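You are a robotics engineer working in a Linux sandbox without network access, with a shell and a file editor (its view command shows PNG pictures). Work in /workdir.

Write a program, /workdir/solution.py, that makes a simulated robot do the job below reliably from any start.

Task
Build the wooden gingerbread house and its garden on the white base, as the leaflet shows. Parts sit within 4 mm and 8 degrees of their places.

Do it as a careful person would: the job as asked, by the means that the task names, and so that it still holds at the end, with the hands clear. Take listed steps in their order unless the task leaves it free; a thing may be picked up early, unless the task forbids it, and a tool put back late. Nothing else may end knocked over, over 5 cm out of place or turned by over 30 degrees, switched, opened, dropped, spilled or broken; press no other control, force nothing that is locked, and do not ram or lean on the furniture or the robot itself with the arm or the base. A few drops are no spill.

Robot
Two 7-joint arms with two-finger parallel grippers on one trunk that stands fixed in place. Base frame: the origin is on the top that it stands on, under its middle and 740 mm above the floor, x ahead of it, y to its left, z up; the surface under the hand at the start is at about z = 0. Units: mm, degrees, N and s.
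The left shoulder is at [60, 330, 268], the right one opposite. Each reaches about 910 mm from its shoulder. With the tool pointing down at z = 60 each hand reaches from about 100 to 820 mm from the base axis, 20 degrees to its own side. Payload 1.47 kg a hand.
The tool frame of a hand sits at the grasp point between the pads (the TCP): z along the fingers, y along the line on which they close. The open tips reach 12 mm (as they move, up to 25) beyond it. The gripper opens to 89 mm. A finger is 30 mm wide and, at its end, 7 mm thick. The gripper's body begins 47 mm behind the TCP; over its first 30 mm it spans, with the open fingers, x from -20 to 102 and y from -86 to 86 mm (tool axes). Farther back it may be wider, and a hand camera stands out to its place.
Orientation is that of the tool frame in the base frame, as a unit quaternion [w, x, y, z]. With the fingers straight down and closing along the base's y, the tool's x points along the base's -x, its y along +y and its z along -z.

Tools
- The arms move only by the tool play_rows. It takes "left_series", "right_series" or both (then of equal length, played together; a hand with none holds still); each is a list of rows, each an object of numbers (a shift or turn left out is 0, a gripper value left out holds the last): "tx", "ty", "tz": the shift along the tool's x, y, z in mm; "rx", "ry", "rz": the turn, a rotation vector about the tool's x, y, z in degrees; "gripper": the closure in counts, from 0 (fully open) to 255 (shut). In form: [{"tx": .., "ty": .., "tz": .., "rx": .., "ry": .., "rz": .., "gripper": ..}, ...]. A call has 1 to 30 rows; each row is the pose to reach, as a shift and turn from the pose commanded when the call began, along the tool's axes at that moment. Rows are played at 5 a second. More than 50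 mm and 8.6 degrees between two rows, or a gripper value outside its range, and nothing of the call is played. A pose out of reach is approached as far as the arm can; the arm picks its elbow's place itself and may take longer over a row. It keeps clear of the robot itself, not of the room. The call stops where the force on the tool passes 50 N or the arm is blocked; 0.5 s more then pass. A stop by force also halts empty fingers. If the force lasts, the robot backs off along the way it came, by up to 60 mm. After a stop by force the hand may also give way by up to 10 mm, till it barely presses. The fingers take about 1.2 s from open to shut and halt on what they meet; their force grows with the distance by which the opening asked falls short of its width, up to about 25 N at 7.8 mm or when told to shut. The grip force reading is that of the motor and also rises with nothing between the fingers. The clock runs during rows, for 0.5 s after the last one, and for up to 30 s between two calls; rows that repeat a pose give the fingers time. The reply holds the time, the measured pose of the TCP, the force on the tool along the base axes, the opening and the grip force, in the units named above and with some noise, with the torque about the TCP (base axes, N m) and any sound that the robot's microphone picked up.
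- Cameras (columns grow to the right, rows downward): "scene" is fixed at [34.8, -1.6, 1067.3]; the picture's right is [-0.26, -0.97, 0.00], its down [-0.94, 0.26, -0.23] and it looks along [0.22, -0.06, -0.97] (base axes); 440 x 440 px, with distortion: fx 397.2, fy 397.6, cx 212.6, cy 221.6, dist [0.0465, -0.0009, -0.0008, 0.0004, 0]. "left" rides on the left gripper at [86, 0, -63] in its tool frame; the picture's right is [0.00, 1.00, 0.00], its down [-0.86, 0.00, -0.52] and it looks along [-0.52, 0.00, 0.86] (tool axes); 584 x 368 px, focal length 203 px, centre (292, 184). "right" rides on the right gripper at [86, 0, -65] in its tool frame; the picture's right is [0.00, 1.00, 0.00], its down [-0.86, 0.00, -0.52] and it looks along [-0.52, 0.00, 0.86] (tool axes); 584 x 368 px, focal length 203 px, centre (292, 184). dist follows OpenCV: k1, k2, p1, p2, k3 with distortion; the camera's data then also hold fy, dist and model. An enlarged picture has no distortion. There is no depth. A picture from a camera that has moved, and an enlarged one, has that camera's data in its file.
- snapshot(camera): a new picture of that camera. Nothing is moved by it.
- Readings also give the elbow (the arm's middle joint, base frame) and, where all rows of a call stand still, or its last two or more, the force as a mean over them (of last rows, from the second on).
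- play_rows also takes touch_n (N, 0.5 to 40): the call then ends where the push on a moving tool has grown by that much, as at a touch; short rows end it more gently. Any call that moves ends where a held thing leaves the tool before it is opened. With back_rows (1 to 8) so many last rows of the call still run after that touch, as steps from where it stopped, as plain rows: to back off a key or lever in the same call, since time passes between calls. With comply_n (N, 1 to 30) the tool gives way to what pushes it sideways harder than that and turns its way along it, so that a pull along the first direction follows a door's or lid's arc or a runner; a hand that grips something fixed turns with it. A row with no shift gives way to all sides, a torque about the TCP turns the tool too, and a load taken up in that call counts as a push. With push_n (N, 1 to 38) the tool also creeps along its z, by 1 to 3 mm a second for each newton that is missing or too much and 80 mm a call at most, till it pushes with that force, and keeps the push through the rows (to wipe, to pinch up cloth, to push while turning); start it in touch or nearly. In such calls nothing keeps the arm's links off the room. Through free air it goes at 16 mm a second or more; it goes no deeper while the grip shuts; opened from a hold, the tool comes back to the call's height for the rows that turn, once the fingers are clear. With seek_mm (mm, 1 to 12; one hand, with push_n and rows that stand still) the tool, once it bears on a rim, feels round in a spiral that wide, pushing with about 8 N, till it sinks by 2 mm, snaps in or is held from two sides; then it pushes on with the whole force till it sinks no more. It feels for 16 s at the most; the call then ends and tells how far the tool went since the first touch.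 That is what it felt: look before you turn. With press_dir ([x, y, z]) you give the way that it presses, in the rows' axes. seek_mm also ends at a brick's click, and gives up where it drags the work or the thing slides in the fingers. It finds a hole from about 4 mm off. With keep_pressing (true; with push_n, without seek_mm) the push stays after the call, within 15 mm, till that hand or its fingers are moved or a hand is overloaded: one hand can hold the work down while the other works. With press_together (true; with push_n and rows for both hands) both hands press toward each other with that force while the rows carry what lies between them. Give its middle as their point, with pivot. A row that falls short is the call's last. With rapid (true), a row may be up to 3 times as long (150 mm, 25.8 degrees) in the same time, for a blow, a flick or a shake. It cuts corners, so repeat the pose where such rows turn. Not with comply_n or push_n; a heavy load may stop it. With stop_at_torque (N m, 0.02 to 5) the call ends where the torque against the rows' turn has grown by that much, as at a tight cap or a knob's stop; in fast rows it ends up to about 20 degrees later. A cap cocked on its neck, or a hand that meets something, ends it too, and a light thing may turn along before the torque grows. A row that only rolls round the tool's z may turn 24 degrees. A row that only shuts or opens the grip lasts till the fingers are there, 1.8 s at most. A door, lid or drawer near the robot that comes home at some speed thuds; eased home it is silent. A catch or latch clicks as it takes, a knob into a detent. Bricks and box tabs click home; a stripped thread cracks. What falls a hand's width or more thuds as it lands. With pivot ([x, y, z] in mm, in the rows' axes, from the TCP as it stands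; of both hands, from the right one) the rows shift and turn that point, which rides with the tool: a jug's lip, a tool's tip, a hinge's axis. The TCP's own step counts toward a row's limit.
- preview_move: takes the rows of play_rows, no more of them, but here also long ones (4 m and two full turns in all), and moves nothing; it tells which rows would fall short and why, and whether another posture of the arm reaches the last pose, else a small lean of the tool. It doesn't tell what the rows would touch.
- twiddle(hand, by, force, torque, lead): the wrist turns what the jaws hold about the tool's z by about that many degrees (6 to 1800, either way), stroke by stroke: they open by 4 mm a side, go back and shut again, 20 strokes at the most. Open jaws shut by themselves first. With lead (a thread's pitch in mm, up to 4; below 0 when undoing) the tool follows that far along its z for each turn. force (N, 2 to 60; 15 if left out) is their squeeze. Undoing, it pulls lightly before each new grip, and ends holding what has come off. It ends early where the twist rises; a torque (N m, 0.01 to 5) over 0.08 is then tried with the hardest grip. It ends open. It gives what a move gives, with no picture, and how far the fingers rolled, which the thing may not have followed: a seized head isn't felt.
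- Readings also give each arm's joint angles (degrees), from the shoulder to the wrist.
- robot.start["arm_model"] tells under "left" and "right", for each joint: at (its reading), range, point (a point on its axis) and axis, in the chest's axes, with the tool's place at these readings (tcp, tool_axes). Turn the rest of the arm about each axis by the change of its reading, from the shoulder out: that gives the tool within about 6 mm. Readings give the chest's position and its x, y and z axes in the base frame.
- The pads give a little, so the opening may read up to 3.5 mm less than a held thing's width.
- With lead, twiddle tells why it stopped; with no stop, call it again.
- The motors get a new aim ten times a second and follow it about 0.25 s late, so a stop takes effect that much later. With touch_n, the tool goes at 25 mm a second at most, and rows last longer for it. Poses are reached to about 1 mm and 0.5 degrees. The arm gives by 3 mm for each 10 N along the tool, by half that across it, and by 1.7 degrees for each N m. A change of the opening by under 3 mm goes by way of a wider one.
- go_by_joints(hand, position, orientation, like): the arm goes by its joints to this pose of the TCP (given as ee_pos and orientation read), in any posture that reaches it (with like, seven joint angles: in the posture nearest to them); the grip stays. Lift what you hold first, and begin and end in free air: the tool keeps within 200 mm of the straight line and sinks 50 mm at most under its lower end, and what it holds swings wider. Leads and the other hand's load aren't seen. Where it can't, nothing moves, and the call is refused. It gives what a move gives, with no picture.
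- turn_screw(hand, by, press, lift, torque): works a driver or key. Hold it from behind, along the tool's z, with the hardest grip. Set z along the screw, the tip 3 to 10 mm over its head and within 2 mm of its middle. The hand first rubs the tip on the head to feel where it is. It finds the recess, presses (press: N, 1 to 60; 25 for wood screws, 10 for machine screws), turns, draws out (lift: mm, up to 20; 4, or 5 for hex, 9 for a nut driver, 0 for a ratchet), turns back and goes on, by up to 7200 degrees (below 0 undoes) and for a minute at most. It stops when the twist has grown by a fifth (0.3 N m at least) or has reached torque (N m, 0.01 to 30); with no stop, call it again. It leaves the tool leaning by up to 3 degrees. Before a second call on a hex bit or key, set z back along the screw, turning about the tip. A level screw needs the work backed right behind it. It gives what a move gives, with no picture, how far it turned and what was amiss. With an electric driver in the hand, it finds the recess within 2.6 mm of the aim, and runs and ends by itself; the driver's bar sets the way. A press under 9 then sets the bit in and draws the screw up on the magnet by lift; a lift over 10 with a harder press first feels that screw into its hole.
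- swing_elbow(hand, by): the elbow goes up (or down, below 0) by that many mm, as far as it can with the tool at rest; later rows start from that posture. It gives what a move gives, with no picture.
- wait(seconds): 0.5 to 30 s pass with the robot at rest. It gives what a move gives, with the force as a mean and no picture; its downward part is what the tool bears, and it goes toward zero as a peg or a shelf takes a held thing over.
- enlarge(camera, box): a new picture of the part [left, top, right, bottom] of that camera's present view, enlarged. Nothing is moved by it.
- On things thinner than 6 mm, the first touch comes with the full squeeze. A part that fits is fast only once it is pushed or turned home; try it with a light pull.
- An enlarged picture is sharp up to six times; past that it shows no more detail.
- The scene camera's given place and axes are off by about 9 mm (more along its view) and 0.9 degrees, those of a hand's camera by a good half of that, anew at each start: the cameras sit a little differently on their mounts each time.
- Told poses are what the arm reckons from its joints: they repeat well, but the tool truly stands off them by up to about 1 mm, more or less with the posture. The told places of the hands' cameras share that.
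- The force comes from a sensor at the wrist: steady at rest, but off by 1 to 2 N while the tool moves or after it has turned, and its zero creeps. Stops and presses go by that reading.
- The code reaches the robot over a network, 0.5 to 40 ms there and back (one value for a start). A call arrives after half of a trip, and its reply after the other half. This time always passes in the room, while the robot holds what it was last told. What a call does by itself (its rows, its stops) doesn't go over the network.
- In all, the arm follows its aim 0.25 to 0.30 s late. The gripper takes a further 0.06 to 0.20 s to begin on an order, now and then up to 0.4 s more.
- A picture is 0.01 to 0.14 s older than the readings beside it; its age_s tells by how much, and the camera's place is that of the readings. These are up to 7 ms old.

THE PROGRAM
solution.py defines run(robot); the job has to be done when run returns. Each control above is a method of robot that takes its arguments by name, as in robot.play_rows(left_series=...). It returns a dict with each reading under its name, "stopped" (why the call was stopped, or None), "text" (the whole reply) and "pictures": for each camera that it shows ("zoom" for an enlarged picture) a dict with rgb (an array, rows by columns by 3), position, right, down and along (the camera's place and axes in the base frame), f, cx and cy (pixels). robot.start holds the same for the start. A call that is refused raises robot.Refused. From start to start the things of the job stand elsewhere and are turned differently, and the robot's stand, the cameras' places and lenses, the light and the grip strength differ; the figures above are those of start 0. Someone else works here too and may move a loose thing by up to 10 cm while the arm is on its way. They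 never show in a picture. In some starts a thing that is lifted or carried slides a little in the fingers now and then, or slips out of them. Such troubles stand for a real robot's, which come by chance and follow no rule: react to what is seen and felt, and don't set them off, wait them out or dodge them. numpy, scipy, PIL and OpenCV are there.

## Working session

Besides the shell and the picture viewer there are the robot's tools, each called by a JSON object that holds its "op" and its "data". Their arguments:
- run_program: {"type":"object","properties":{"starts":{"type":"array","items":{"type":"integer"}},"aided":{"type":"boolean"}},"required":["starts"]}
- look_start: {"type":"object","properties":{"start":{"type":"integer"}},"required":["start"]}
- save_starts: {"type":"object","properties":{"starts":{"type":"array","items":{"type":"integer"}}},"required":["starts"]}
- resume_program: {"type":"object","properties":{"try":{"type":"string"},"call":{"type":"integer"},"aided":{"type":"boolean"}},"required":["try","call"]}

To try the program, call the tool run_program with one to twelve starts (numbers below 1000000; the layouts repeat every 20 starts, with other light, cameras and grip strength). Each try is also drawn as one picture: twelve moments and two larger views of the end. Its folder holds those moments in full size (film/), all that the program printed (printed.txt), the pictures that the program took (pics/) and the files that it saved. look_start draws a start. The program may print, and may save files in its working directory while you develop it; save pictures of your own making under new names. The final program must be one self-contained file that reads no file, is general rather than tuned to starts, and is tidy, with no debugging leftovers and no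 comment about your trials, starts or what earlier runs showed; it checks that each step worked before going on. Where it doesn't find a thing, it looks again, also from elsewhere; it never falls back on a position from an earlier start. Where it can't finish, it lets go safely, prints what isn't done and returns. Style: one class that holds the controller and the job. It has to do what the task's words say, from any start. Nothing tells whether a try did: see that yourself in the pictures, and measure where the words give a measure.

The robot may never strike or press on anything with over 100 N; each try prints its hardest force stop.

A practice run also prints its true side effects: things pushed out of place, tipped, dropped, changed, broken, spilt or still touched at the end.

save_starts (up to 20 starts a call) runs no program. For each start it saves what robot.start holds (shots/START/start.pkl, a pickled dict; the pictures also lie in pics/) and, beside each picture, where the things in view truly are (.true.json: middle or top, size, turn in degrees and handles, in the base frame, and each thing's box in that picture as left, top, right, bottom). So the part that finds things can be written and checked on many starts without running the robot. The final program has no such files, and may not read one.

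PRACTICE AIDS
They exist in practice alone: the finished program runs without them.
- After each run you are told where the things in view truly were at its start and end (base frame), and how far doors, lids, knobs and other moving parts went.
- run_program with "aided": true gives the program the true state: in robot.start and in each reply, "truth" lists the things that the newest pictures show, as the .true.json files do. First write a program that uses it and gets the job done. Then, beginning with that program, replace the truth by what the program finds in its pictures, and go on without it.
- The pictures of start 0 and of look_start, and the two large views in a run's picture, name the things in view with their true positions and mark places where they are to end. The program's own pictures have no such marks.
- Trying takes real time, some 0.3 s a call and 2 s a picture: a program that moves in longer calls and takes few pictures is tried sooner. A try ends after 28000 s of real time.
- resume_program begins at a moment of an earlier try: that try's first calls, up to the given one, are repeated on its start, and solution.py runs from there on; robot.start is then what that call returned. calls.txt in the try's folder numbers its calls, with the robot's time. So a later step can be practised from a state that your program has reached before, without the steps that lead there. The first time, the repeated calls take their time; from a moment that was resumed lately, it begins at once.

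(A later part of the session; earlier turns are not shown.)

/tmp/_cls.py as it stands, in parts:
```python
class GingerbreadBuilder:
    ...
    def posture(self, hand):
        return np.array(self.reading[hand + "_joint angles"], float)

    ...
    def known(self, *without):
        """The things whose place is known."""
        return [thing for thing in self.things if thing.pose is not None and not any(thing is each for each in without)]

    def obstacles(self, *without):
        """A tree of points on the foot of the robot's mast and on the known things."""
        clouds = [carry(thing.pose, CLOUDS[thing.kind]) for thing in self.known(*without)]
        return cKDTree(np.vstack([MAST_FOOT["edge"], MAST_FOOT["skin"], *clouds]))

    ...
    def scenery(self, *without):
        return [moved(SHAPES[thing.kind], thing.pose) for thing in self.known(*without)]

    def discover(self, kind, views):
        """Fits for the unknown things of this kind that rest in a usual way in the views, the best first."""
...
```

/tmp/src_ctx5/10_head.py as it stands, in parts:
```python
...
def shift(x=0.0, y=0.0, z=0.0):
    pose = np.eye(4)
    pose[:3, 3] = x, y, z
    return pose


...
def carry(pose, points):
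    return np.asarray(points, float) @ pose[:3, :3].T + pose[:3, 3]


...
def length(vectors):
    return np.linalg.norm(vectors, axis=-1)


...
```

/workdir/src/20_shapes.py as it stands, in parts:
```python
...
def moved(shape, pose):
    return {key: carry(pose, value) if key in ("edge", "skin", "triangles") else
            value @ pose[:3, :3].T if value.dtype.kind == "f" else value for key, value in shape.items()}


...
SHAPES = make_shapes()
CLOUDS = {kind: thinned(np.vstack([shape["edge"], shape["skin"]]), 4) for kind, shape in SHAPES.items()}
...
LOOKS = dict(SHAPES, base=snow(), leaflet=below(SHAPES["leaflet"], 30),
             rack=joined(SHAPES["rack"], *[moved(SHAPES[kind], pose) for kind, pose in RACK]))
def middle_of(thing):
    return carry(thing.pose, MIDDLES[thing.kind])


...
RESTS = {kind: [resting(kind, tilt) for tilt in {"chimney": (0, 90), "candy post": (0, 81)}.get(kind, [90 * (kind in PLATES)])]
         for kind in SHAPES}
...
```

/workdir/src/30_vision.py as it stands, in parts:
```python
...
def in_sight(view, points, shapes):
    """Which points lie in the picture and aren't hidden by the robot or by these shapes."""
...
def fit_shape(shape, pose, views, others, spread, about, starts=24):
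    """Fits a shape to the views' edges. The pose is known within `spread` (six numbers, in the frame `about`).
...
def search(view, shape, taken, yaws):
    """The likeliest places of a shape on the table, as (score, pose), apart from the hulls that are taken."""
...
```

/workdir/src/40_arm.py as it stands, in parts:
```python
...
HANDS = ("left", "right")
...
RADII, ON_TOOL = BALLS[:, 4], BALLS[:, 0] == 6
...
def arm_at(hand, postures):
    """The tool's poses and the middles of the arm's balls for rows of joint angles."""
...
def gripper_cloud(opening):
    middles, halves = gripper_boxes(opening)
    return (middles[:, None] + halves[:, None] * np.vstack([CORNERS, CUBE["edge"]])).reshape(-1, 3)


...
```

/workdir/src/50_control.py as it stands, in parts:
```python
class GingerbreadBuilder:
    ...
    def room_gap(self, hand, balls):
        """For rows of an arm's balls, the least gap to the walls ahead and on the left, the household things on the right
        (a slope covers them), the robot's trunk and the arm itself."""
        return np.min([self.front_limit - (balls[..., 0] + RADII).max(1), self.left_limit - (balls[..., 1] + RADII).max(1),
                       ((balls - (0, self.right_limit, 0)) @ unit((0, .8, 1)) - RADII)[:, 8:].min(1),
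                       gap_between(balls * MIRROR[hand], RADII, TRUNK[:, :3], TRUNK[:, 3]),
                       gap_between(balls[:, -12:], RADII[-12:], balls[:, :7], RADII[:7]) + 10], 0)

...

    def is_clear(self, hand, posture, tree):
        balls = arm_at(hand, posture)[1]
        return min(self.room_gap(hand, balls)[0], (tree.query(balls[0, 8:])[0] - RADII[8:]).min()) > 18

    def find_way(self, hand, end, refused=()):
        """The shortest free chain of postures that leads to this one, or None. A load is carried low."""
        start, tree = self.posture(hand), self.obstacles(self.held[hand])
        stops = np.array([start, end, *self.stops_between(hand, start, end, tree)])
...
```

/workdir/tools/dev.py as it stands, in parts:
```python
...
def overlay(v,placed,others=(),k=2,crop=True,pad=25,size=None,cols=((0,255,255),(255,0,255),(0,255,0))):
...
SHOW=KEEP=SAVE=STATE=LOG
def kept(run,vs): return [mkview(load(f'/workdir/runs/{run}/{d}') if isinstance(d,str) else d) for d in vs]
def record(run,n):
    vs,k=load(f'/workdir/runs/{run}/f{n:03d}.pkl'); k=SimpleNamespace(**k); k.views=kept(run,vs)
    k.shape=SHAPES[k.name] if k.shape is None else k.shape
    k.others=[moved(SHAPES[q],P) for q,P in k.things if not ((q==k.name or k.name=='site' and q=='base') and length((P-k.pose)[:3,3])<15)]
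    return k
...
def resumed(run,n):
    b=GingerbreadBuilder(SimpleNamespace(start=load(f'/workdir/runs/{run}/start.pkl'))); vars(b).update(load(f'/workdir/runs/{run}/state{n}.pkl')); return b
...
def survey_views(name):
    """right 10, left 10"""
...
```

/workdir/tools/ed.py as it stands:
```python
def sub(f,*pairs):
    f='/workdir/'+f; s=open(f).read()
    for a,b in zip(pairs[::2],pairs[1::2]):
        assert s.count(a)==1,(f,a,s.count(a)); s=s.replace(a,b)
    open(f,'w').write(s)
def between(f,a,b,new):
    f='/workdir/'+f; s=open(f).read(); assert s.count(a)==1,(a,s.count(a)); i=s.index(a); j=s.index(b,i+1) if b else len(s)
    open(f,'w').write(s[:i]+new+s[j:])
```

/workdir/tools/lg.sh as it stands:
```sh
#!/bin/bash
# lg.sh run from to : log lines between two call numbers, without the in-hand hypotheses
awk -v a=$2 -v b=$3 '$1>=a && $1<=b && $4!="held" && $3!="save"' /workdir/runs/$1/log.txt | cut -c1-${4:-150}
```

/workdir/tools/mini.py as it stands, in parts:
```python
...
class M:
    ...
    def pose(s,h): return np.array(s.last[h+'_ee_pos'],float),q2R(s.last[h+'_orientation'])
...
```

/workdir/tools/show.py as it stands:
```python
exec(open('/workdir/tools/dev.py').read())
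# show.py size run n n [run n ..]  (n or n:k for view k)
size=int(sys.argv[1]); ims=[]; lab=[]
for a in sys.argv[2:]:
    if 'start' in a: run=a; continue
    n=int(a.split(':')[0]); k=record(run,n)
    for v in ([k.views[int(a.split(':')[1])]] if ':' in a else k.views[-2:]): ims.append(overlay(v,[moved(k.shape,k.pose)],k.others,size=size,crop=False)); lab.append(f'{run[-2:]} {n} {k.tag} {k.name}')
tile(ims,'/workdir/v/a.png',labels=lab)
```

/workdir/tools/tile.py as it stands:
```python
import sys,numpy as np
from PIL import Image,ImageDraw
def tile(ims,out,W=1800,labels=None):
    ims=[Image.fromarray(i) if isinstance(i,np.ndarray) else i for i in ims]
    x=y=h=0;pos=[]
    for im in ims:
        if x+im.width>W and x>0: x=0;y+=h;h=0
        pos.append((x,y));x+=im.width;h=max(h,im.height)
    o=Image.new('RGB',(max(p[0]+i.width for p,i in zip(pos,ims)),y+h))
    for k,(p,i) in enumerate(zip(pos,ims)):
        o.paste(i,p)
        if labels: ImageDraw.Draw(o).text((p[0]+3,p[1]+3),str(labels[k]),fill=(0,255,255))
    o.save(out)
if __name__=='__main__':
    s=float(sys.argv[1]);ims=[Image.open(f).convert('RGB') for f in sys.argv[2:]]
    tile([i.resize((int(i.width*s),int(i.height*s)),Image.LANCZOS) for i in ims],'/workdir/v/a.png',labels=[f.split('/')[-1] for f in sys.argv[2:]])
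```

```bash
cd /workdir; tools/lg.sh 032_start81 296 335 | grep -v "look\|hold" | head -8; tools/lg.sh 032_start2 200 340 | grep -v "look\|hold\|grasp"; cat > tools/trail.py <<'E'
exec(open('/workdir/tools/dev.py').read())
run,n0,n2=sys.argv[1:4]; a=resumed(run,n0); c=resumed(run,n2)
for h in HANDS:
    for q in c.trail[h][len(a.trail[h])-1:]: print('  ',h,q.round(),arm_at(h,q)[0][0,:3,3].round(),arm_at(h,q)[0][0,:3,0].round(1))
E
python3 tools/trail.py 032_start81 230 335
```

```text
296 423s grasp [0.31 0.28 0.33 0.23 -0.10 0.18] F[0.1, 0.0, -0.2] M[-0.01, -0.02, 0.0] w19.3
307 433s #96 site site 0.50(0.50 0.90) n736 [0.64 -0.34 0.35 0.17 0.04 0.09]
309 437s lower [-0.01 1.06 17.13 -0.23 0.05 0.12] F[-0.4, -0.3, 0.9] M[0.1, -0.04, 0.04] w19.3
315 440s #101 site site 0.51(0.51 0.85) n747 [-0.20 0.07 0.01 0.03 -0.05 -0.07]
317 443s lower [0.42 -0.83 16.54 -0.30 -0.05 -0.24] F[-1.2, 0.0, 0.7] M[0.0, -0.02, 0.02] w19.3
323 446s #106 site site 0.46(0.46 0.91) n790 [0.21 0.11 -0.04 -0.02 0.01 0.03]
325 449s lower [-0.04 -0.09 17.34 0.56 0.26 -0.01] F[-0.7, 0.0, 0.7] M[0.01, 0.03, 0.01] w19.3
331 452s #111 site site 0.50(0.50 0.85) n780 [0.18 -0.21 0.33 -0.02 0.02 0.09]
202 289s lower [-0.13 -0.33 0.50 -0.09 0.00 0.19] F[0.2, 0.2, 0.6] M[0.01, 0.04, 0.0] w8.1
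208 295s #64 site site 0.78(0.83 0.71) n1949 [-0.18 -0.32 0.58 0.01 0.08 -0.02]
208 295s placed gable wall [-0.03 -0.28 -0.12 -0.24 -0.12 0.43]
208 295s ===== door left 140.02 [-0.00 17.71 56.71 119.27 119.27 -15.70]
234 325s #76 site site 0.80(0.80 0.88) n459 [0.50 0.58 0.40 0.02 -0.22 0.04]
236 331s lower [0.35 -0.20 -0.26 0.02 -0.13 0.20] F[0.0, -0.1, 1.3] M[0.02, 0.02, 0.01] w34.0
242 336s #77 site site 0.84(0.84 0.87) n710 [-0.19 0.30 -0.07 0.11 -0.07 -0.04]
242 336s placed door [0.28 1.08 -0.44 1.56 -0.05 0.12]
242 336s ===== roof panel left 72.80 [-0.00 0.00 34.00 155.88 90.00 0.00]
269 373s #89 site site 0.70(0.70 0.90) n1453 [0.57 -0.12 -0.73 -0.17 0.02 0.16]
271 379s lower [-0.09 0.58 -0.12 0.07 0.09 0.10] F[0.0, 0.1, 0.1] M[0.03, -0.01, -0.02] w19.1
277 385s #90 site site 0.73(0.73 0.93) n1128 [-0.09 -0.59 0.70 0.13 0.12 0.05]
277 385s placed roof panel [0.43 -0.47 -0.57 0.18 -0.07 0.42]
277 385s ===== roof panel left 80.82 [-5.97 0.00 35.28 178.46 -0.00 23.49]
304 422s #102 site site 0.78(0.78 0.87) n668 [-0.77 0.01 -0.51 -0.23 -0.23 0.03]
306 428s lower [0.26 -0.14 0.21 -0.18 -0.09 0.17] F[0.9, 0.2, 0.7] M[-0.03, 0.11, 0.01] w19.1
312 434s #103 site site 0.75(0.75 0.89) n680 [-0.43 0.06 -0.01 0.05 0.07 -0.05]
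312 434s placed roof panel [0.56 -0.82 0.13 -0.05 0.47 0.22]
312 434s ===== ridge left 60.25 [-0.00 4.89 48.24 119.27 119.27 -15.70]
338 464s #115 site site 0.21(0.25 0.60) n2834 [0.98 0.75 -0.17 0.24 -0.28 -0.21]
338 464s FAIL the base isn't where it was
   left [ 10. -35.   0. 118.   0.  25.  58.] [517. 249. 653.] [0.3 0.8 0.5]
   left [ 10. -24.  13. 124.  13.  50.  78.] [482. 121. 396.] [ 0.5  0.9 -0. ]
   left [ 39. -12.   1. 144.  11.  60. 109.] [285.  97. 139.] [ 0.2  1.  -0.1]
   left [ 39. -12.   1. 144.  11.  60.  34.] [285.  97. 139.] [ 1.   0.  -0.3]
   left [ 39. -12.   1. 144.  11.  60.  34.] [285.  97. 139.] [ 1.   0.  -0.3]
   left [ 68.   2. -12. 121.   3.  70.   8.] [279. -16. 179.] [ 0.7 -0.7 -0.2]
   left [ 69.  17.   0.  88.  -5.  89. -20.] [ 255. -133.  257.] [-0.  -1.  -0.3]
   left [ 67.  22.   3. 100.  -6.  72. -18.] [ 255. -133.  147.] [-0.  -1.  -0.3]
   left [67. 29.  1. 99.  8. 39. 45.] [ 283. -266.  129.] [ 1.  -0.3  0.1]
   left [ 67.  29.   1.  99.   8.  39. -30.] [ 283. -266.  129.] [-0.  -1.   0.2]
   left [ 79.   5.  -1. 106. -10.  63. -56.] [ 197. -179.  270.] [-0.7 -0.7 -0.1]
   left [ 88. -15.  -2. 137. -30.  60. -78.] [170. -51. 220.] [-0.9 -0.  -0.4]
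   right [ 50. -34.  -0. 138.   0.  76.  50.] [256. -96. 287.] [ 1.  0. -0.]
   right [ 10. -15.   0. 118.   0.  77.  49.] [ 456. -260.  316.] [ 0.8 -0.6 -0. ]
```

```bash
cd /workdir; cat > tools/loadgaps.py <<'E'
exec(open('/workdir/tools/dev.py').read())
for d in sorted(glob.glob('/workdir/runs/'+sys.argv[1]+'*')):
    run=d.split('/')[-1]; out=[]
    for l in open(d+'/log.txt'):
        if 'save step' in l: n0=l.split()[0]
        if 'save hover' in l and n0:
            a=resumed(run,n0); c=resumed(run,l.split()[0]); n0=None
            h=[h for h in HANDS if c.held[h]][0]; part=c.held[h]; tree=c.obstacles(part); qs=c.trail[h][len(a.trail[h]):]
            P=arm_at(h,np.array(qs))[0]; src=a.things[[t is part for t in c.things].index(True)]
            if src.pose is None: continue
            i=len(qs)-1-np.argmin(length(P[::-1,:3,3]-part.tried[-2][1][:3,3]).round())
            g=[tree.query(carry(p@part.in_hand,CLOUDS[part.kind]))[0].min() for u,v in zip(qs[i+1:],qs[i+2:]) for p in arm_at(h,np.linspace(u,v,20))[0]]
            if g and min(g)<15: out.append('%s %s %.0f'%(l.split()[0],part.kind,min(g)))
    print(run,out)
E
python3 tools/loadgaps.py 032
```

```text
032_start2 ['84 side wall 1', '234 door 12']
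032_start80 ['139 side wall 1']
032_start81 ['149 side wall 2', '260 door 0']
032_start82 ['151 side wall 1', '302 door 11', '405 ridge 0']
032_start87 ['258 door 12']
032_start88 ['277 gable wall 5']
032_start89 ['137 side wall 5', '173 gable wall 0']
032_start90 ['153 gable wall 1', '246 door 12']
032_start92 ['111 side wall 0']
032_start94 ['157 gable wall 12', '231 door 10', '409 tree base 11', '551 figure 1']
032_start96 ['97 side wall 0', '697 candy post 7']
032_start98 ['296 roof panel 3']
```

```bash
cd /workdir; cat > /tmp/t.py <<'E'
exec(open('/workdir/tools/dev.py').read())
run='032_start92'
for n in (133,144,146,161,162,177,178,190,191,203,204,219,220,222):
    k=record(run,n); out=[]
    for q,P in k.things:
        if q in('ridge','chimney') and P[2,3]>100:
            others=[moved(SHAPES[a],B) for a,B in k.things if a not in('ridge','chimney')]
            f=fit_shape(SHAPES[q],P,k.views,others,(6,6,1,.3,.3,.5),P,100); out.append('%s %.2f n%d %s'%(q,f.score,f.points,(f.pose-P)[:3,3]))
    print(n,out)
E
python3 /tmp/t.py
```

```text
133 ['ridge 0.88 n488 [ 0.36 -0.15  0.61]']
144 ['ridge 0.73 n278 [ 0.24 -0.53  0.1 ]', 'chimney 0.82 n118 [-0.49 -0.1  -0.02]']
146 ['ridge 0.53 n146 [ 0.59 -1.16 -0.62]', 'chimney 0.95 n150 [ 0.24 -1.14 -0.73]']
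161 ['ridge 0.00 n0 [0. 0. 0.]', 'chimney 0.00 n0 [0. 0. 0.]']
162 ['ridge 0.00 n0 [0. 0. 0.]', 'chimney 0.00 n0 [0. 0. 0.]']
177 ['ridge 0.95 n50 [-12.91   0.46   0.44]', 'chimney 0.00 n0 [0. 0. 0.]']
178 ['ridge 0.97 n29 [-10.33  -0.01   0.05]', 'chimney 0.00 n0 [0. 0. 0.]']
190 ['ridge 0.00 n0 [0. 0. 0.]', 'chimney 0.00 n0 [0. 0. 0.]']
191 ['ridge 0.00 n0 [0. 0. 0.]', 'chimney 0.00 n0 [0. 0. 0.]']
203 ['ridge 0.00 n0 [0. 0. 0.]', 'chimney 0.00 n0 [0. 0. 0.]']
204 ['ridge 0.00 n0 [0. 0. 0.]', 'chimney 0.00 n0 [0. 0. 0.]']
219 ['ridge 0.00 n0 [0. 0. 0.]', 'chimney 0.00 n0 [0. 0. 0.]']
220 ['ridge 0.00 n0 [0. 0. 0.]', 'chimney 0.00 n0 [0. 0. 0.]']
222 ['ridge 0.46 n476 [ 2.68 -0.28  0.19]', 'chimney 0.80 n326 [-12.47   0.44   0.34]']
```

```bash
cd /workdir; cat > /tmp/t.py <<'E'
exec(open('/workdir/tools/dev.py').read())
run='032_start92'; a=resumed(run,483); c=resumed(run,597); m=resumed(run,491)
tree=cKDTree(np.vstack([carry(t.pose,CLOUDS[t.kind]) for t in c.things if t.kind in('ridge','chimney')]))
print(m.tool['right'],m.posture('right'))
for h in HANDS:
    qs=c.trail[h][len(a.trail[h])-1:]; qs[0]=m.posture(h)
    for u,q in zip(qs,qs[1:]):
        P,B=arm_at(h,np.linspace(u,q,30))
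        print('  ',h,q.round(),P[-1,:3,3].round(),'balls %.0f grip %.0f'%((tree.query(B)[0]-RADII)[:,:-6].min(),min(tree.query(carry(p,gripper_cloud(60)))[0].min() for p in P)))
E
python3 /tmp/t.py; python3 tools/show.py 450 032_start92 146 224:0 224:1
```

```text
[[  0.02   1.    -0.02 390.3 ]
 [  0.87  -0.02  -0.5   24.8 ]
 [ -0.5   -0.    -0.87 238.2 ]
 [  0.     0.     0.     1.  ]] [ 55.   23.6   0.5  84.2 -16.1  97.8 -31.7]
   left [ 27. -11.   3. 142.   1.  49.  45.] [388. 136. 152.] balls 168 grip 74
   left [ 27. -11.   3. 142.   1.  49. 120.] [388. 136. 152.] balls 168 grip 74
   left [ 15. -16.  12. 120.   4.  76.  26.] [408. 136. 310.] balls 168 grip 99
   left [ 20. -13.  10. 134.   2.  59. -52.] [405. 133. 207.] balls 208 grip 74
   left [ 20. -13.  10. 134.   2.  59.  48.] [405. 133. 207.] balls 208 grip 74
   left [ 21.   1.   6. 127.   4.  60.  39.] [424. 131. 157.] balls 174 grip 74
   left [ 21.   1.   6. 127.   4.  60. 114.] [424. 131. 157.] balls 174 grip 74
   left [ 21.   1.   6. 127.   4.  60.  39.] [424. 131. 157.] balls 174 grip 74
   left [ 40.  10.  -1. 100.   4.  75.  38.] [442.  -5. 256.] balls 174 grip 34
   left [47. 17. -0. 89.  2. 76.  0.] [434. -77. 266.] balls 216 grip 49
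   left [ 54.  27.  -0.  91.   1.  62. -38.] [ 412. -149.  166.] balls 154 grip 57
   left [ 50.  -2. -15.  97.  -9.  65. -27.] [532.  49. 412.] balls 154 grip 67
   left [ 21.  -1.   5. 129.   0.  53.  11.] [456. 136. 168.] balls 188 grip 84
   left [ 21.  -1.   5. 129.   0.  53. -64.] [456. 136. 168.] balls 188 grip 60
   left [ 42.  -4. -16. 108.  -1.  76.  26.] [476. 136. 310.] balls 188 grip 60
   left [ 26.  -0.  -0. 123.   0.  58. -50.] [473. 132. 196.] balls 210 grip 98
   left [ 26.  -0.  -0. 123.   0.  58.  50.] [473. 132. 196.] balls 210 grip 95
   left [ 30.  11.  -7. 112.   5.  66.  35.] [494. 131. 169.] balls 208 grip 99
   left [ 30.  11.  -7. 112.   5.  66. 110.] [494. 131. 169.] balls 208 grip 99
   left [ 38.  16.  -8. 107.   5.  63.  94.] [490.  61. 159.] balls 161 grip 68
   left [45. 17. -7. 94.  4. 74. 80.] [477. -12. 232.] balls 161 grip 44
   left [54. 25. -0. 84.  0. 71. 52.] [ 411. -150.  228.] balls 196 grip 32
   right [ 10. -15.   0. 118.   0.  77. -32.] [ 456. -260.  316.] balls 203 grip 34
   right [-10. -15.   0. 118.   0.  77. -32.] [ 456. -400.  316.] balls 294 grip 216
```

View /workdir/v/a.png

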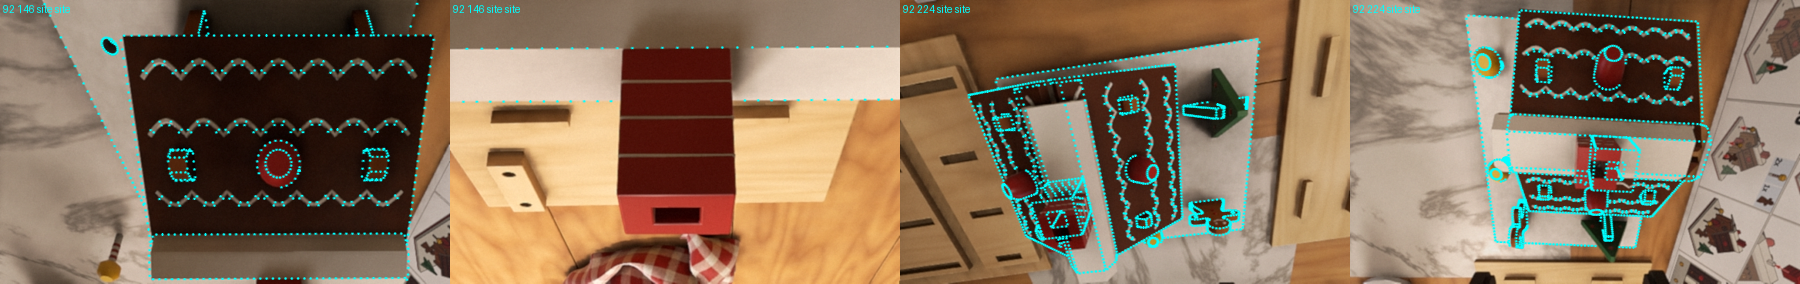

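```bash
cd /workdir; python3 - <<'E'
exec(open('/workdir/tools/ed.py').read())
sub('src/50_control.py',
'''    def is_clear(self, hand, posture, tree):
        balls = arm_at(hand, posture)[1]
        return min(self.room_gap(hand, balls)[0], (tree.query(balls[0, 8:])[0] - RADII[8:]).min()) > 18
''','''    def is_clear(self, hand, posture, tree):
        """Whether the arm, and what it holds, has room round it in this posture."""
        ([pose], balls), part = arm_at(hand, posture), self.held[hand]
        if part and tree.query(carry(pose @ part.in_hand, CLOUDS[part.kind]))[0].min() < 35:
            return False
        return min(self.room_gap(hand, balls)[0], (tree.query(balls[0, 8:])[0] - RADII[8:]).min()) > 18
''')
E
grep -n "LOOKOUTS\|^SURE" src/[2-4]*; tools/lg.sh 032_start87 0 89; python3 tools/show.py 600 032_start87 12:0 12:5 14:1 | head
```

```text
src/30_vision.py:4:LOOKOUTS = np.array([(x, y, 0) for x in (430, 200, 660) for y in (-250, 0, 250, -470, 470)])
src/30_vision.py:6:SURE = .55  # the least score of a fit in close views that is believed
31 22s base [0.88, 0.22]
31 22s leaflet [1.0]
34 33s #1 cal base 0.85(0.85 0.97) n541 
37 37s #2 cal base 0.88(0.88 0.98) n563 
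40 41s #3 cal base 0.81(0.81 0.96) n545 
43 46s #4 cal base 0.86(0.86 0.97) n533 
43 46s cal left 4 [-1.92 1.71 2.94 -0.22 0.22 0.17 -2.07 -0.87 0.01 -0.01 -0.02 -0.01] 1.70
47 53s #5 cal base 0.82(0.82 0.99) n522 
50 57s #6 cal base 0.81(0.81 0.96) n547 
53 62s #7 cal base 0.81(0.81 0.96) n534 
56 66s #8 cal base 0.84(0.84 0.98) n523 
56 66s cal right 4 [-3.00 -3.04 -1.49 -0.19 -0.14 -0.02 -0.14 0.93 0.05 0.00 -0.06 0.52] 1.10
56 66s rack [0.67]
56 66s tray 0.34
56 66s roof panel [0.66, 0.65, 0.33, 0.16]
56 66s ridge [0.72, 0.26, 0.26, 0.26]
56 66s candy post [0.46, 0.37, 0.22, 0.21]
56 66s #9 anyhow candy post 0.36(0.36 0.77) n1024 
56 66s #10 anyhow candy post 0.36(0.41 0.63) n132 
56 66s chimney [0.38, 0.22, 0.21, 0.18]
56 66s #11 anyhow chimney 0.39(0.42 0.73) n1154 
63 100s #12 anyhow candy post 0.36(0.53 0.37) n111 
69 111s #13 anyhow candy post 0.62(0.84 0.46) n5 
69 111s NOTE find candy post 0.36 0.62 0.00 [345.94 382.67 13.87] [0.00 -0.99 -0.12]
76 121s #14 anyhow candy post 0.38(0.49 0.50) n372 
83 130s #15 anyhow chimney 0.62(0.62 0.92) n253 
89 142s #16 anyhow chimney 0.66(0.66 0.83) n314 
89 142s NOTE find chimney 0.62 0.66 0.00 [258.34 -472.56 10.46] [1.00 -0.01 0.01]
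89 142s ===== side wall left 108.98 [0.00 0.00 87.38 180.00 0.00 0.00]Traceback (most recent call last):
  File "/workdir/tools/show.py", line 7, in <module>
    for v in ([k.views[int(a.split(':')[1])]] if ':' in a else k.views[-2:]): ims.append(overlay(v,[moved(k.shape,k.pose)],k.others,size=size,crop=False)); lab.append(f'{run[-2:]} {n} {k.tag} {k.name}')
               ~~~~~~~^^^^^^^^^^^^^^^^^^^^^^
IndexError: list index out of range
```

```bash
cd /workdir; cat src/30_vision.py; cat > /tmp/t.py <<'E'
exec(open('/workdir/tools/dev.py').read())
s,views=survey_views('032_start87')
P=shift(152,-474,0)
tile([overlay(v,[moved(SHAPES['candy post'],P)],[],size=800,crop=False) for v in views[:10:5]],'/workdir/v/a.png')
E
python3 /tmp/t.py
```

```text
# ---------------------------------------------------------------- vision

TABLE = (0, 740)  # how far ahead things are looked for
LOOKOUTS = np.array([(x, y, 0) for x in (430, 200, 660) for y in (-250, 0, 250, -470, 470)])
SWELL = .15
SURE = .55  # the least score of a fit in close views that is believed


def camera_pose(picture):
    pose = shift(*picture["position"])
    pose[:3, :3] = Rotation.from_matrix(np.array([picture["right"], picture["down"], picture["along"]]).T).as_matrix()
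    return pose


def project(view, points):
    """Pixel coordinates and depths of points in a view."""
    local = carry(inverse(view.pose), points)
    return view.centre + view.focal * local[..., :2] / np.maximum(local[..., 2:], 1), local[..., 2]


def pixels_at(image, places):
    if not places.size:
        return np.zeros(places.shape[:-1] + (3,), np.float32)
    places = places.astype(np.float32)
    sampled = cv2.remap(image, places.reshape(len(places), -1, 2), None, cv2.INTER_LINEAR, borderMode=cv2.BORDER_REPLICATE)
    return sampled.reshape(places.shape[:-1] + (3,))


def likeness(colours, paints):
    """How well (0 to 1) colours agree with paints."""
    if not colours.size:
        return np.zeros(colours.shape[:-1])
    hsv = cv2.cvtColor(np.ascontiguousarray(colours, np.float32).reshape(1, -1, 3), cv2.COLOR_RGB2HSV)
    hue, saturation, value = np.moveaxis(hsv.reshape(colours.shape), -1, 0)
    middle, tolerance, least, most = np.moveaxis(PAINTS[paints], -1, 0)
    least = least - (middle < 30) * np.clip((value - 190) / 200, 0, .22)  # glare pales the reds
    off = abs((hue - middle + 180) % 360 - 180) - tolerance
    return (np.clip(1 - off / 5, 0, 1) * np.clip(1 - np.maximum(least - saturation, saturation - most) / .12, 0, 1)
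            * np.clip(value / np.where(least < 0, 45, 10) - .6, 0, 1))


def hidden_by(shapes, eye, points):
    """Which points these shapes hide from an eye."""
    triangles, facing = (np.concatenate([shape[key] for shape in shapes]) for key in ("triangles", "facing"))
    spans, rays = triangles - eye, points - eye - .8 * unit(points - eye) + 1e-3
    middle, centres = unit(unit(rays).sum(0)), spans.mean(1)
    girth = length(spans - centres[:, None]).max(1) / length(centres)
    apart = np.arccos(np.clip(unit(centres) @ middle, -1, 1)) - np.arccos(np.clip((unit(rays) @ middle).min(initial=1), -1, 1))
    spans = spans[(np.sum(centres * facing, 1) < -1e-3) & ((girth >= 1) | (apart < np.arcsin(np.minimum(girth, 1))))]
    volume = np.linalg.det(spans)
    spans, volume = spans[abs(volume) > 1e-2], volume[abs(volume) > 1e-2]
    shares = rays.astype(np.float32) @ np.linalg.inv(spans).T.astype(np.float32)
    crossed = (shares[0] >= 0) & (shares[1] >= 0) & (shares[2] >= 0) & (shares[0] + shares[1] + shares[2] > 1)
    return crossed @ -np.sign(volume).astype(np.float32) > .5


def in_sight(view, points, shapes):
    """Which points lie in the picture and aren't hidden by the robot or by these shapes."""
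    places, depth = project(view, points)
    seen = (depth > 25) & (places > 3).all(1) & (places < view.size - 4).all(1)
    if not seen.any():
        return seen
    eye = view.pose[:3, 3]
    ahead = unit(points[seen] - eye) @ (view.balls[:, :3] - eye).T
    behind_arm = ((ahead > 0) & (ahead < length(points[seen] - eye)[:, None])
                  & (length(view.balls[:, :3] - eye) ** 2 - ahead ** 2 < view.balls[:, 3] ** 2)).any(1)
    seen[seen] = ~behind_arm & ~hidden_by([view.robot, *shapes], eye, points[seen])
    return seen


def edges_toward(shape, toward):
    """The edge points that show from these directions, and which of their two faces look that way."""
    front = np.einsum("nsk,nk->ns", shape["sides"], np.broadcast_to(toward, shape["edge"].shape)) > 0
    steep = np.sum(shape["sides"][:, 0] * unit(toward), -1) > .25
    shown = np.choose(shape["sort"], [front[:, 0] != front[:, 1], front.any(1), front.all(1), steep])
    return np.flatnonzero(shown), front


def edges_in(view, shape, others, about):
    """The visible edge points of a placed shape: pixels, outward normals, and their motion for a nudge about a pose."""
    index, front = edges_toward(shape, view.pose[:3, 3] - shape["edge"])
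    index = index[in_sight(view, shape["edge"][index], [shape, *others])]
    points, front, side = shape["edge"][index], front[index], np.where(front[index, 0], 0, 1)
    places, depth = project(view, points)
    tangent = project(view, points + shape["along"][index] * (.1 - .2 * side)[:, None])[0] - places
    normal = unit(tangent[:, ::-1] * [-1, 1])
    scale = view.focal / depth
    lever = np.c_[normal, -np.sum(normal * (places - view.centre), 1) / view.focal] * scale[:, None]
    lever = lever @ view.pose[:3, :3].T @ about[:3, :3]
    piped, rim = shape["sort"][index] == ICING, ~front.all(1)
    return SimpleNamespace(
        places=places + normal * (piped * np.maximum(.85 * scale, 1.1))[:, None], normal=normal, scale=scale, piped=piped,
        motion=np.c_[lever, np.radians(np.cross(carry(inverse(about), points), lever)), scale * (rim | piped)], rim=rim,
        weight=np.minimum(length(tangent) / (.06 * scale), 1), inner=shape["side_paints"][index, side],
        outer=shape["side_paints"][index, 1 - side])


def edge_candidates(view, edges, reach, count=6):
    """For each edge point, the offsets along its normal of the likeliest edges in the picture, and their quality."""
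    offsets = np.arange(-reach - 3, reach + 4)
    line = edges.places[:, None] + edges.normal[:, None] * offsets[:, None]
    beside = edges.normal[:, None, ::-1] * [-1, 1]
    one, other = pixels_at(view.image, line + beside), pixels_at(view.image, line - beside)
    colours = (one + other) / 2 * view.balance
    change = colours[:, 2:] - colours[:, :-2]
    steepness = length(change)
    before, here, after = steepness[:, 1:-3], steepness[:, 2:-2], steepness[:, 3:-1]
    contrast = (here - .7 * length(one - other)[:, 3:-3]) / (length(colours[:, 3:-3]) + 40)
    inside, outside = likeness(colours[:, 1:-5], edges.inner[:, None]), likeness(colours[:, 5:-1], edges.outer[:, None])
    agreement = np.where(edges.rim[:, None], (.25 + .75 * inside) * (1 - .25 * outside), .15 + .55 * inside * outside)
    agreement = np.where(edges.piped[:, None], np.clip(-change[:, 2:-2, 2] / 18, 0, 1), agreement)
    quality = agreement * contrast ** 2 / (contrast ** 2 + .04 ** 2) * ((here > before) & (here >= after) & (contrast > .012))
    exact = offsets[3:-3] + (after - before) / np.maximum(2 * (2 * here - before - after), 1e-6)
    best = np.argsort(-quality * (1 - .2 * abs(offsets[3:-3]) / reach), 1)[:, :count]
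    return np.take_along_axis(np.clip(exact, -999, 999), best, 1), np.take_along_axis(quality, best, 1)


def fit_shape(shape, pose, views, others, spread, about, starts=24):
    """Fits a shape to the views' edges. The pose is known within `spread` (six numbers, in the frame `about`).

    A seventh unknown lets the whole outline swell a little, so that a thin part's distance isn't judged by its thickness.
    Returns the pose, the share of the outline and skin that the pictures confirm, and the doubt that remains.
    """
    spread, total = np.r_[spread, SWELL], np.zeros(7)
    result = SimpleNamespace(pose=pose, score=0.0, latest=0.0, outline=0.0, skin=0.0, points=0, doubt=np.diag(spread[:6] ** 2))
    random = np.random.default_rng(0)
    for share, tries in ((1, starts), (.35, starts // 3), (.08, 0)):
        placed, rows = moved(shape, result.pose), []
        for view in views:
            edges = edges_in(view, placed, others, about)
            if len(edges.places) > 3:
                reach = int(np.clip(2 * share * np.percentile(length(edges.motion * spread), 90), 4, 80))
                rows.append((edges.motion, edges.scale, edges.weight, edges.rim | edges.piped,
                             *edge_candidates(view, edges, reach)))
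        if not rows:
            return result
        motion, scale, weight, bold, offsets, quality = (np.concatenate(part).astype(np.float32) for part in zip(*rows))
        sharpest = np.hypot(.55, .13 * scale)
        trust = weight / (3 * sharpest) ** 2
        products = (motion[:, :, None] * motion[:, None]).reshape(-1, 49)
        leverage = trust * (products @ np.linalg.inv((trust @ products).reshape(7, 7) + np.diag(spread ** -2.0)).ravel())
        vote = weight * np.sqrt(np.minimum(leverage / (leverage.mean() + 1e-12), 16)) + 1e-9
        guesses = np.vstack([np.zeros(7), random.normal(size=(tries, 7)) * spread * share * .8])
        for blur in (.4, .28, .2, .14, .1, .06, .03, 0, 0, 0):
            width = np.hypot(sharpest, blur * share * length(motion * spread)).astype(np.float32)
            miss = (offsets - (guesses.astype(np.float32) @ motion.T)[..., None]) / width[:, None]
            match = quality * np.exp(-.5 * np.minimum(miss ** 2, 60))
            target, match = offsets[np.arange(len(offsets)), match.argmax(2)], match.max(2)
            normal = ((match * trust) @ products).reshape(-1, 7, 7) + np.diag(spread ** -2.0)
            pull = (match * trust * target) @ motion - total / spread ** 2
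            guesses = np.linalg.solve(normal, pull[..., None])[..., 0]
        best = np.argmax(np.sqrt(match) @ vote / vote.sum() - .004 * np.sum(((guesses + total) / spread) ** 2, 1))
        total[:6] += guesses[best, :6]
        result.pose = nudge(steps(about @ nudge(guesses[best, :6]) @ inverse(about) @ result.pose))
        about = about @ nudge(guesses[best, :6])
    miss = (offsets - (motion @ guesses[best])[:, None]) / np.hypot(.55, .35 * scale)[:, None]
    confirmed = np.minimum(2 * quality * np.exp(-.5 * np.minimum(miss ** 2, 60)), 1).max(1)
    vote, newest = vote * (.25 + bold), slice(-len(rows[-1][0]), None)
    result.outline = float(np.average(confirmed, weights=vote))
    result.latest = float(np.average(confirmed[newest], weights=vote[newest]))
    result.skin = skin_agreement(moved(shape, result.pose), views, others)
    result.score = result.outline * (.4 + .6 * min(result.skin / .8, 1))
    result.points, result.doubt = len(weight), np.linalg.inv(normal[best])[:6, :6]
    return result


def score_of(fit):
    return fit.score


def skin_agreement(shape, views, others):
    """How well the visible skin of a placed shape has its paint's colour."""
    values = [np.ones(1) / 2]
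    for view in views:
        index = np.flatnonzero(np.sum(unit(view.pose[:3, 3] - shape["skin"]) * shape["outward"], 1) > .2)
        index = index[::len(index) // 300 + 1]
        index = index[in_sight(view, shape["skin"][index], [shape, *others])]
        colours = pixels_at(view.image, project(view, shape["skin"][index])[0]) * view.balance
        values.append(likeness(colours, shape["paint"][index]))
    return float(np.concatenate(values).mean())


def white_balance(image):
    pale = image[(image.min(2) > .72 * image.max(2)) & (image.min(2) > 90) & (image.max(2) < 250)]
    return np.median(pale[:, 1:2] / pale, 0) if len(pale) else np.ones(3, np.float32)


def some(items, count):
    return items[np.unique(np.linspace(0, len(items) - 1, count).astype(int))] if len(items) else items


def marks_of(shape, cell):
    """What tells a shape from above: points of each paint, and pairs of points astride its borders, side by side."""
    up, radius = np.array([.013, .007, 1]), length(shape["edge"][:, :2]).max()
    top = shape["outward"][:, 2] > -.1
    top[top] = ~hidden_by([shape], up * 9000, shape["skin"][top] + shape["outward"][top])
    patches = {paint: some(shape["skin"][top & (shape["paint"] == paint)], 16) for paint in np.unique(shape["paint"][top])
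               if radius > 40 or np.mean(shape["paint"][top] == paint) > .4}
    index, front = edges_toward(shape, up)
    index = index[~front[index].all(1) & (abs(shape["along"][index, 2]) < .92)]
    index = index[~hidden_by([shape], up * 9000, shape["edge"][index])]
    outward = unit(np.cross(shape["along"][index], up)) * np.where(front[index, :1], cell, -cell) * 1.2
    group = np.round(np.arctan2(outward[:, 1], outward[:, 0]) * 2 / np.pi) % 4
    groups = [some(np.flatnonzero(group == each), 8 + int(radius / 10)) for each in np.unique(group)]
    return patches, [[shape["edge"][index[each]] + way * outward[each] for way in (-1, 1)] for each in groups]


def search(view, shape, taken, yaws):
    """The likeliest places of a shape on the table, as (score, pose), apart from the hulls that are taken."""
    eye, radius = view.pose[:3, 3], length(shape["edge"][:, :2]).max()
    cell = np.clip(radius / 34, 2.4, 6)
    lens = np.c_[np.eye(3, 2) * view.focal, np.r_[view.centre + 1.5, 1]] @ view.pose[:3, :3].T
    image, free = np.pad(view.image * view.balance, [(1, 1), (1, 1), (0, 0)], "edge"), np.pad(free_of(view, taken), 1)

    def look_up(picture, rays, offsets):
        x, y, depth = rays.T[:, None] + (lens @ turned @ offsets.T).astype(np.float32)[..., None]
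        return picture[np.clip(y / depth, 0, view.size[1] + 1).astype(int), np.clip(x / depth, 0, view.size[0] + 1).astype(int)]

    def painted(rays, paint_map, points):
        return np.minimum(look_up(paint_map, rays, points).mean(0) * (2 if radius > 170 else 1), 1)

    def bordered(rays, inner, outer):
        inside = look_up(image, rays, inner)
        change = (inside - look_up(image, rays, outer)) / (inside.sum(2, keepdims=True) + 70)
        return np.sqrt(.05 + length((change / (length(change)[..., None] + .05)).mean(0)))

    patches, borders = marks_of(shape, cell)
    tests = sorted([(painted, cv2.dilate(likeness(image, paint), None) * free, points) for paint, points in patches.items()],
                   key=lambda test: test[1].mean()) + [(bordered, *pairs) for pairs in borders]
    spots = np.mgrid[TABLE[0]:TABLE[1]:cell, eye[1] - eye[2]:eye[1] + eye[2]:cell, 4:5].reshape(3, -1).T
    all_rays, best, best_yaw = ((spots - eye) @ lens.T).astype(np.float32), np.zeros(len(spots)), np.zeros(len(spots))
    for yaw in np.arange(*yaws, np.degrees(2 * cell / radius)):
        turned = turn("z", yaw)[:3, :3]
        alive = np.flatnonzero(painted(all_rays, tests[0][1], some(tests[0][2], 3)) > .4)
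        score = np.ones(len(alive))
        for test, *details in tests:
            score = score * test(all_rays[alive], *details)
            kept = score >= max(.6 * score.max(initial=0), .01)
            alive, score = alive[kept], score[kept]
        best_yaw[alive[score > best[alive]]] = yaw
        best[alive] = np.maximum(best[alive], score)
    found = []
    while len(found) < 5 and best.max() > .02:
        first = best.argmax()
        found.append((best[first], shift(*spots[first]) @ turn("z", best_yaw[first])))
        best[length(spots - spots[first]) < max(radius / 3, 14)] = 0
    return found


def palest_boards(view, taken, cell=4):
    """The likeliest pose of the tray for each of some yaws. Its wood is a little yellower than the table's."""
    grid = np.moveaxis(np.mgrid[-520:520:cell, -340:340:cell, 10:11][..., 0], 0, -1)
    hue, saturation, _ = cv2.split(cv2.cvtColor(view.image * view.balance, cv2.COLOR_RGB2HSV))
    wooden = (abs(hue - 35) < 13) & (saturation > .3) & (free_of(view, taken) > 0)
    yellower = np.clip((hue - np.percentile(hue[wooden], 40) - 3.5) / 2, -1, 1) * wooden
    for yaw in range(-110, -69, 5):
        frame = shift(340, view.pose[1, 3] - 100) @ turn("z", yaw)
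        sampled = cv2.remap(yellower, project(view, carry(frame, grid))[0].astype(np.float32), None, cv2.INTER_LINEAR)
        within, with_margin = (cv2.blur(sampled, ((280 + margin) // cell, (260 + margin) // cell)) for margin in (0, 40))
        yield frame @ shift(*grid[40:-40, 40:-40].reshape(-1, 3)[(within - .85 * with_margin)[40:-40, 40:-40].argmax(), :2])


def free_of(view, hulls):
    """A mask of the picture that is 0 within these sets of points."""
    free = np.ones(view.size[::-1], np.float32)
    for places, depth in (project(view, hull) for hull in hulls):
        if (depth > 25).any():
            cv2.fillConvexPoly(free, cv2.convexHull((places[depth > 25] + .5).astype(np.int32)), 0)
    return free


def clues_in(view, paints, taken, size):
    """For a part of this size in pixels: maps of where each paint stands out, and the edges beside any of them.

    An edge is a complex number with twice the edge's angle, so that its two directions are alike.
    """
    image = view.image * view.balance
    alike = np.dstack([likeness(image, paint) for paint in paints])
    common = cv2.blur(alike, (int(4 * size) + 1,) * 2).reshape(alike.shape)
    slopes = (cv2.Sobel(image, -1, 0, 1) - 1j * cv2.Sobel(image, -1, 1, 0)) / (length(image)[..., None] + 40)
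    edges = np.sum(slopes ** 2, 2)
    edges *= cv2.dilate(alike.max(2), None, iterations=2) / (cv2.dilate(abs(edges), None, iterations=2) + .03)
    return (alike - .3 - .6 * common) * free_of(view, taken)[..., None], edges


def tumble(kind, views, taken, middle, reach, count=12):
    """The likeliest poses of a part that may lie anyhow within reach of a point, apart from the hulls that are taken.

    Random poses are bred to cover much of the part's paint and little else, and to run along the pictures' edges.
    """
    shape, random = moved(SHAPES[kind], shift(*-MIDDLES[kind])), np.random.default_rng(0)
    radius = length(shape["edge"]).max()
    skin, outward, paints, edge, along, sides, sort = (
        some(shape[key], count) for count, keys in ((100, "skin outward paint"), (200, "edge along sides sort")) for key in keys.split())
    paints, layers = np.unique(paints, return_inverse=True)
    clues = [clues_in(view, paints, taken, radius * view.focal / project(view, middle)[1]) for view in views]

    def rate(poses, view, gain, edges):
        lens = np.float32(np.c_[np.eye(3, 2) * view.focal, np.r_[view.centre + 1.5, 1]] @ inverse(view.pose)[:3] @ poses)
        eyes = np.einsum("nij,ni->nj", poses[:, :3, :3], view.pose[:3, 3] - poses[:, :3, 3])

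        def pixels(points):
            x, y, depth = lens.transpose(1, 0, 2) @ np.float32(np.c_[points, np.ones(len(points))].T)
            return (x + 1j * y) * (1 / depth)

        def at(picture, places):
            return picture[np.clip(places.imag, 0, view.size[1] + 1).astype(int), np.clip(places.real, 0, view.size[0] + 1).astype(int)]

        def facing(points, normals):
            return np.float32(eyes) @ np.float32(normals.T) - np.sum(points * normals, 1, np.float32)

        places, front = pixels(edge), facing(edge, sides[:, 0]) > 0
        tangents = pixels(edge + along) - places + 1e-6
        shown = np.where(sort == ICING, front, (front != (facing(edge, sides[:, 1]) > 0)) & (sort != CONCAVE))
        support = (at(edges, places) * tangents.conj() ** 2).real / abs(tangents) - .25 * abs(tangents)
        covered = at(gain, pixels(skin))[:, np.arange(len(skin)), layers] * np.maximum(facing(skin, outward), 0)
        return covered.mean(1) / length(eyes) + 1.5 * np.mean(support * shown, 1) * lens[:, 2, 3] / view.focal

    poses = np.tile(np.eye(4), (12000, 1, 1))
    poses[:, :3, :3] = Rotation.from_quat(random.normal(size=(len(poses), 4))).as_matrix()
    poses[:, :3, 3] = middle + random.uniform(-1, 1, (len(poses), 3)) * reach
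    for rounds, stride, kept in ((1, .3, 3000), (12, .2, 1000), (30, .12, 400), (60, .06, 150), (60, .03, 150)):
        maps, scores = [], np.full(len(poses), -np.inf)
        for view, (gain, edges) in zip(views, clues):
            blur = max(.3 * stride * radius * view.focal / project(view, middle)[1], 1)
            edges = (cv2.GaussianBlur(edges.real, (0, 0), blur) + 1j * cv2.GaussianBlur(edges.imag, (0, 0), blur)) * 1.3 * blur
            maps.append((view, np.pad(gain, [(1, 1), (1, 1), (0, 0)]), np.pad(np.complex64(edges / np.maximum(abs(edges), 1)), 1)))
        for _ in range(rounds):
            change, trial = random.normal(size=(len(poses), 6)) * stride * random.random((len(poses), 6)), poses.copy()
            trial[:, :3, :3] = poses[:, :3, :3] @ Rotation.from_rotvec(2 * change[:, 3:]).as_matrix()
            trial[:, :3, 3] = np.clip(poses[:, :3, 3] + radius * change[:, :3], middle - reach, middle + reach)
            trial[:, 2, 3] = np.maximum(trial[:, 2, 3], -4 - (trial[:, 2, :3] @ edge.T).min(1))
            rating = sum(rate(trial, *each) for each in maps)
            poses[rating > scores], scores = trial[rating > scores], np.maximum(rating, scores)
        poses = poses[np.argsort(-scores)[:kept]]
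    found = []
    for pose in poses @ shift(*-MIDDLES[kind]):
        if len(found) < count and all((misfit(kind, pose, each) > (radius / 6, 12)).any() for each in found):
            found.append(pose)
    return found
```

View /workdir/v/a.png

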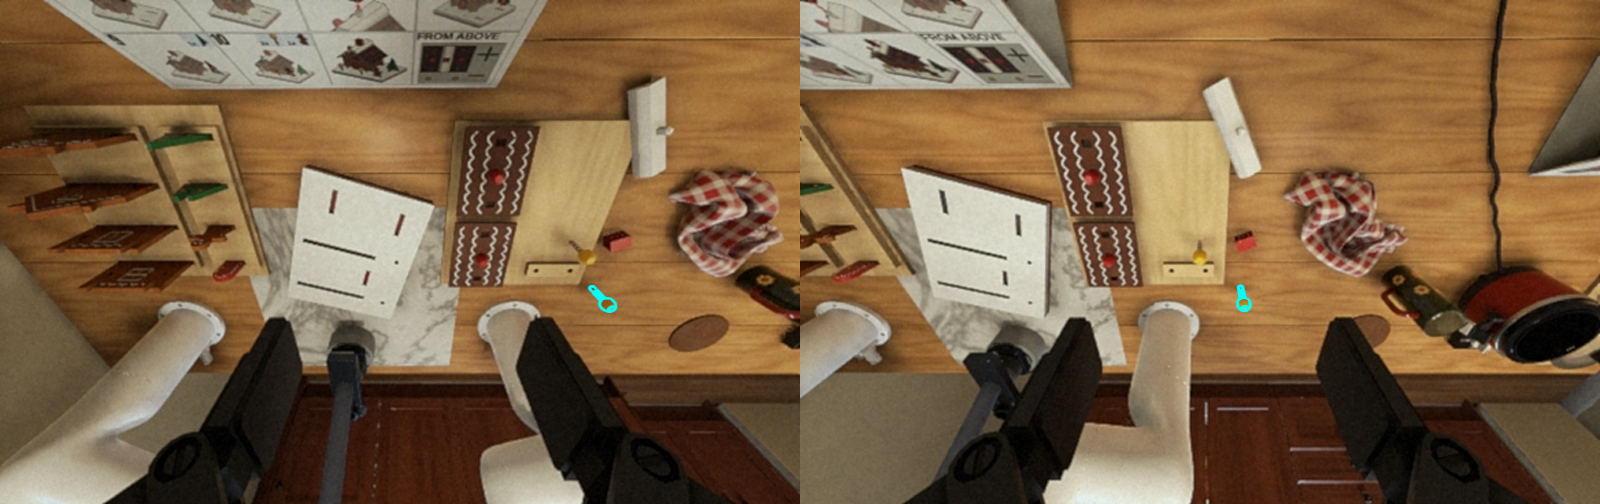

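```bash
cd /workdir; cat > /tmp/t.py <<'E'
exec(open('/workdir/tools/dev.py').read())
s,views=survey_views('032_start87'); b=resumed('032_start87',89); b.things=[t for t in b.things if t.kind not in('candy post','chimney')]
loose=views[:15]
for f in b.discover('candy post',loose)[:4]: print('%.2f %.2f %.2f'%(f.score,f.outline,f.skin),f.points,middle_of(f))
P=shift(152,-474,0); f=fit_shape(SHAPES['candy post'],P,loose,b.scenery(),(4,4,4,3,3,3),P@shift(z=30),100); print(f.score,f.outline,f.skin,f.points,f.pose[:3,3])
taken=[carry(t.pose,CLOUDS[t.kind]) for t in b.known() if t.kind not in('rack','tray','base')]
for v in loose[::5]: print([(round(float(a),2),*p[:2,3].round().tolist()) for a,p in search(v,moved(LOOKS['candy post'],RESTS['candy post'][0]),taken,(0,360))])
ims=[]
for v in loose:
    if in_sight(v,carry(P,[(0,0,30)]),[]).all():
        a=overlay(v,[moved(SHAPES['candy post'],f.pose)],[],size=300,pad=8); ims+=[a,overlay(v,[moved(SHAPES['candy post'],f.pose)],[],size=300,pad=8,cols=[None]) if 0 else a][:1]
tile(ims,'/workdir/v/a.png')
E
python3 /tmp/t.py; grep -n "PAINTS" -A8 src/20_shapes.py | head -24; grep -n "def candy\|def post" -A12 src/20_shapes.py; tail -42 src/20_shapes.py
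```

```text
0.46 0.48 0.74 939 [ 257.49 -395.58   38.5 ]
0.37 0.42 0.64 120 [427.95 395.55  13.38]
0.22 0.26 0.61 397 [ 170.79 -802.16   12.17]
0.21 0.28 0.45 612 [ 218.9  -709.11   37.4 ]
0.35240726916130255 0.41719981377049686 0.5929288158157012 1074 [ 152.63 -474.71   -0.66]
[(0.52, 257.0, -396.0), (0.45, 161.0, -465.0)]
[(0.64, 209.0, -725.0), (0.62, 206.0, -749.0), (0.61, 187.0, -773.0), (0.61, 259.0, -396.0), (0.61, 216.0, -708.0)]
[(0.29, 442.0, 346.0), (0.27, 442.0, 317.0), (0.24, 235.0, -297.0), (0.24, 449.0, 264.0), (0.22, 449.0, 293.0)]
5:PAINTS = np.array([(0, 400, -1, .24), (21.5, 3.2, .6, 2), (15, 7, .33, .7), (3, 8, .48, 2), (112, 32, .28, 2),
6-                   (41, 7, .64, 2), (35, 6, .27, .56), (0, 400, -1, .42)], np.float32)
7-SMOOTH, CONVEX, CONCAVE, ICING = range(4)
8-
9-
10-def outline_of(half):
11-    """A symmetric outline from its right half, listed upward."""
12-    half = [tuple(point) for point in half]
13-    return half + [(-x, y) for x, y in half[::-1] if abs(x) > 1e-6]
    local = carry(inverse(other.pose) @ thing.pose, CLOUDS[thing.kind])
    return np.mean((abs(local - MIDDLES[other.kind]) < np.ptp(HULLS[other.kind], axis=0) / 2 + 1).all(1))


def unsunk(thing, points):
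    """A thing's pose, raised by the few mm by which it seems to lie within the table or these points."""
    planes = ConvexHull(HULLS[thing.kind]).equations

    def sunk(pose):
        inside = (carry(inverse(pose), points) @ planes[:, :3].T + planes[:, 3] < 0).all(1)
        return inside.sum() // 3 + (carry(pose, HULLS[thing.kind])[:, 2] < -.5).any()

    return min((shift(z=rise) @ thing.pose for rise in np.arange(0, 3.6, .5)), key=sunk)


def resting(kind, tilt):
    """The pose of a thing that rests on the table at the origin, tipped over by this angle."""
    pose = turn("x", tilt) @ shift(z=-MIDDLES[kind][2])
    return shift(z=-carry(pose, HULLS[kind])[:, 2].min()) @ pose


RESTS = {kind: [resting(kind, tilt) for tilt in {"chimney": (0, 90), "candy post": (0, 81)}.get(kind, [90 * (kind in PLATES)])]
         for kind in SHAPES}
SYMMETRIES = {kind: [turn("z", angle) for angle in range(0, 360, 360 if kind in FURNITURE else 180)] for kind in SHAPES}
SYMMETRIES["candy post"] = [turn("z", angle) for angle in range(0, 360, 30)]
SYMMETRIES["chimney"] = [turn("z", angle) @ flip for flip in (np.eye(4), shift(z=32) @ turn("x", 180)) for angle in range(0, 360, 90)]


def nearest_twin(kind, pose, like):
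    """Of the poses in which a thing looks the same, the one that is turned most like another."""
    if kind == "candy post":
        relative = inverse(pose) @ like
        return pose @ turn("z", np.degrees(np.arctan2(relative[1, 0] - relative[0, 1], relative[0, 0] + relative[1, 1])))
    return min((pose @ twin for twin in SYMMETRIES[kind]), key=lambda each: angle_between(each, like))


def misfit(kind, pose, goal):
    """How far a thing is from a goal, in mm and in degrees."""
    pose = nearest_twin(kind, pose, goal)
    return np.array([length(carry(pose, MIDDLES[kind]) - carry(goal, MIDDLES[kind])), angle_between(pose, goal)])
```

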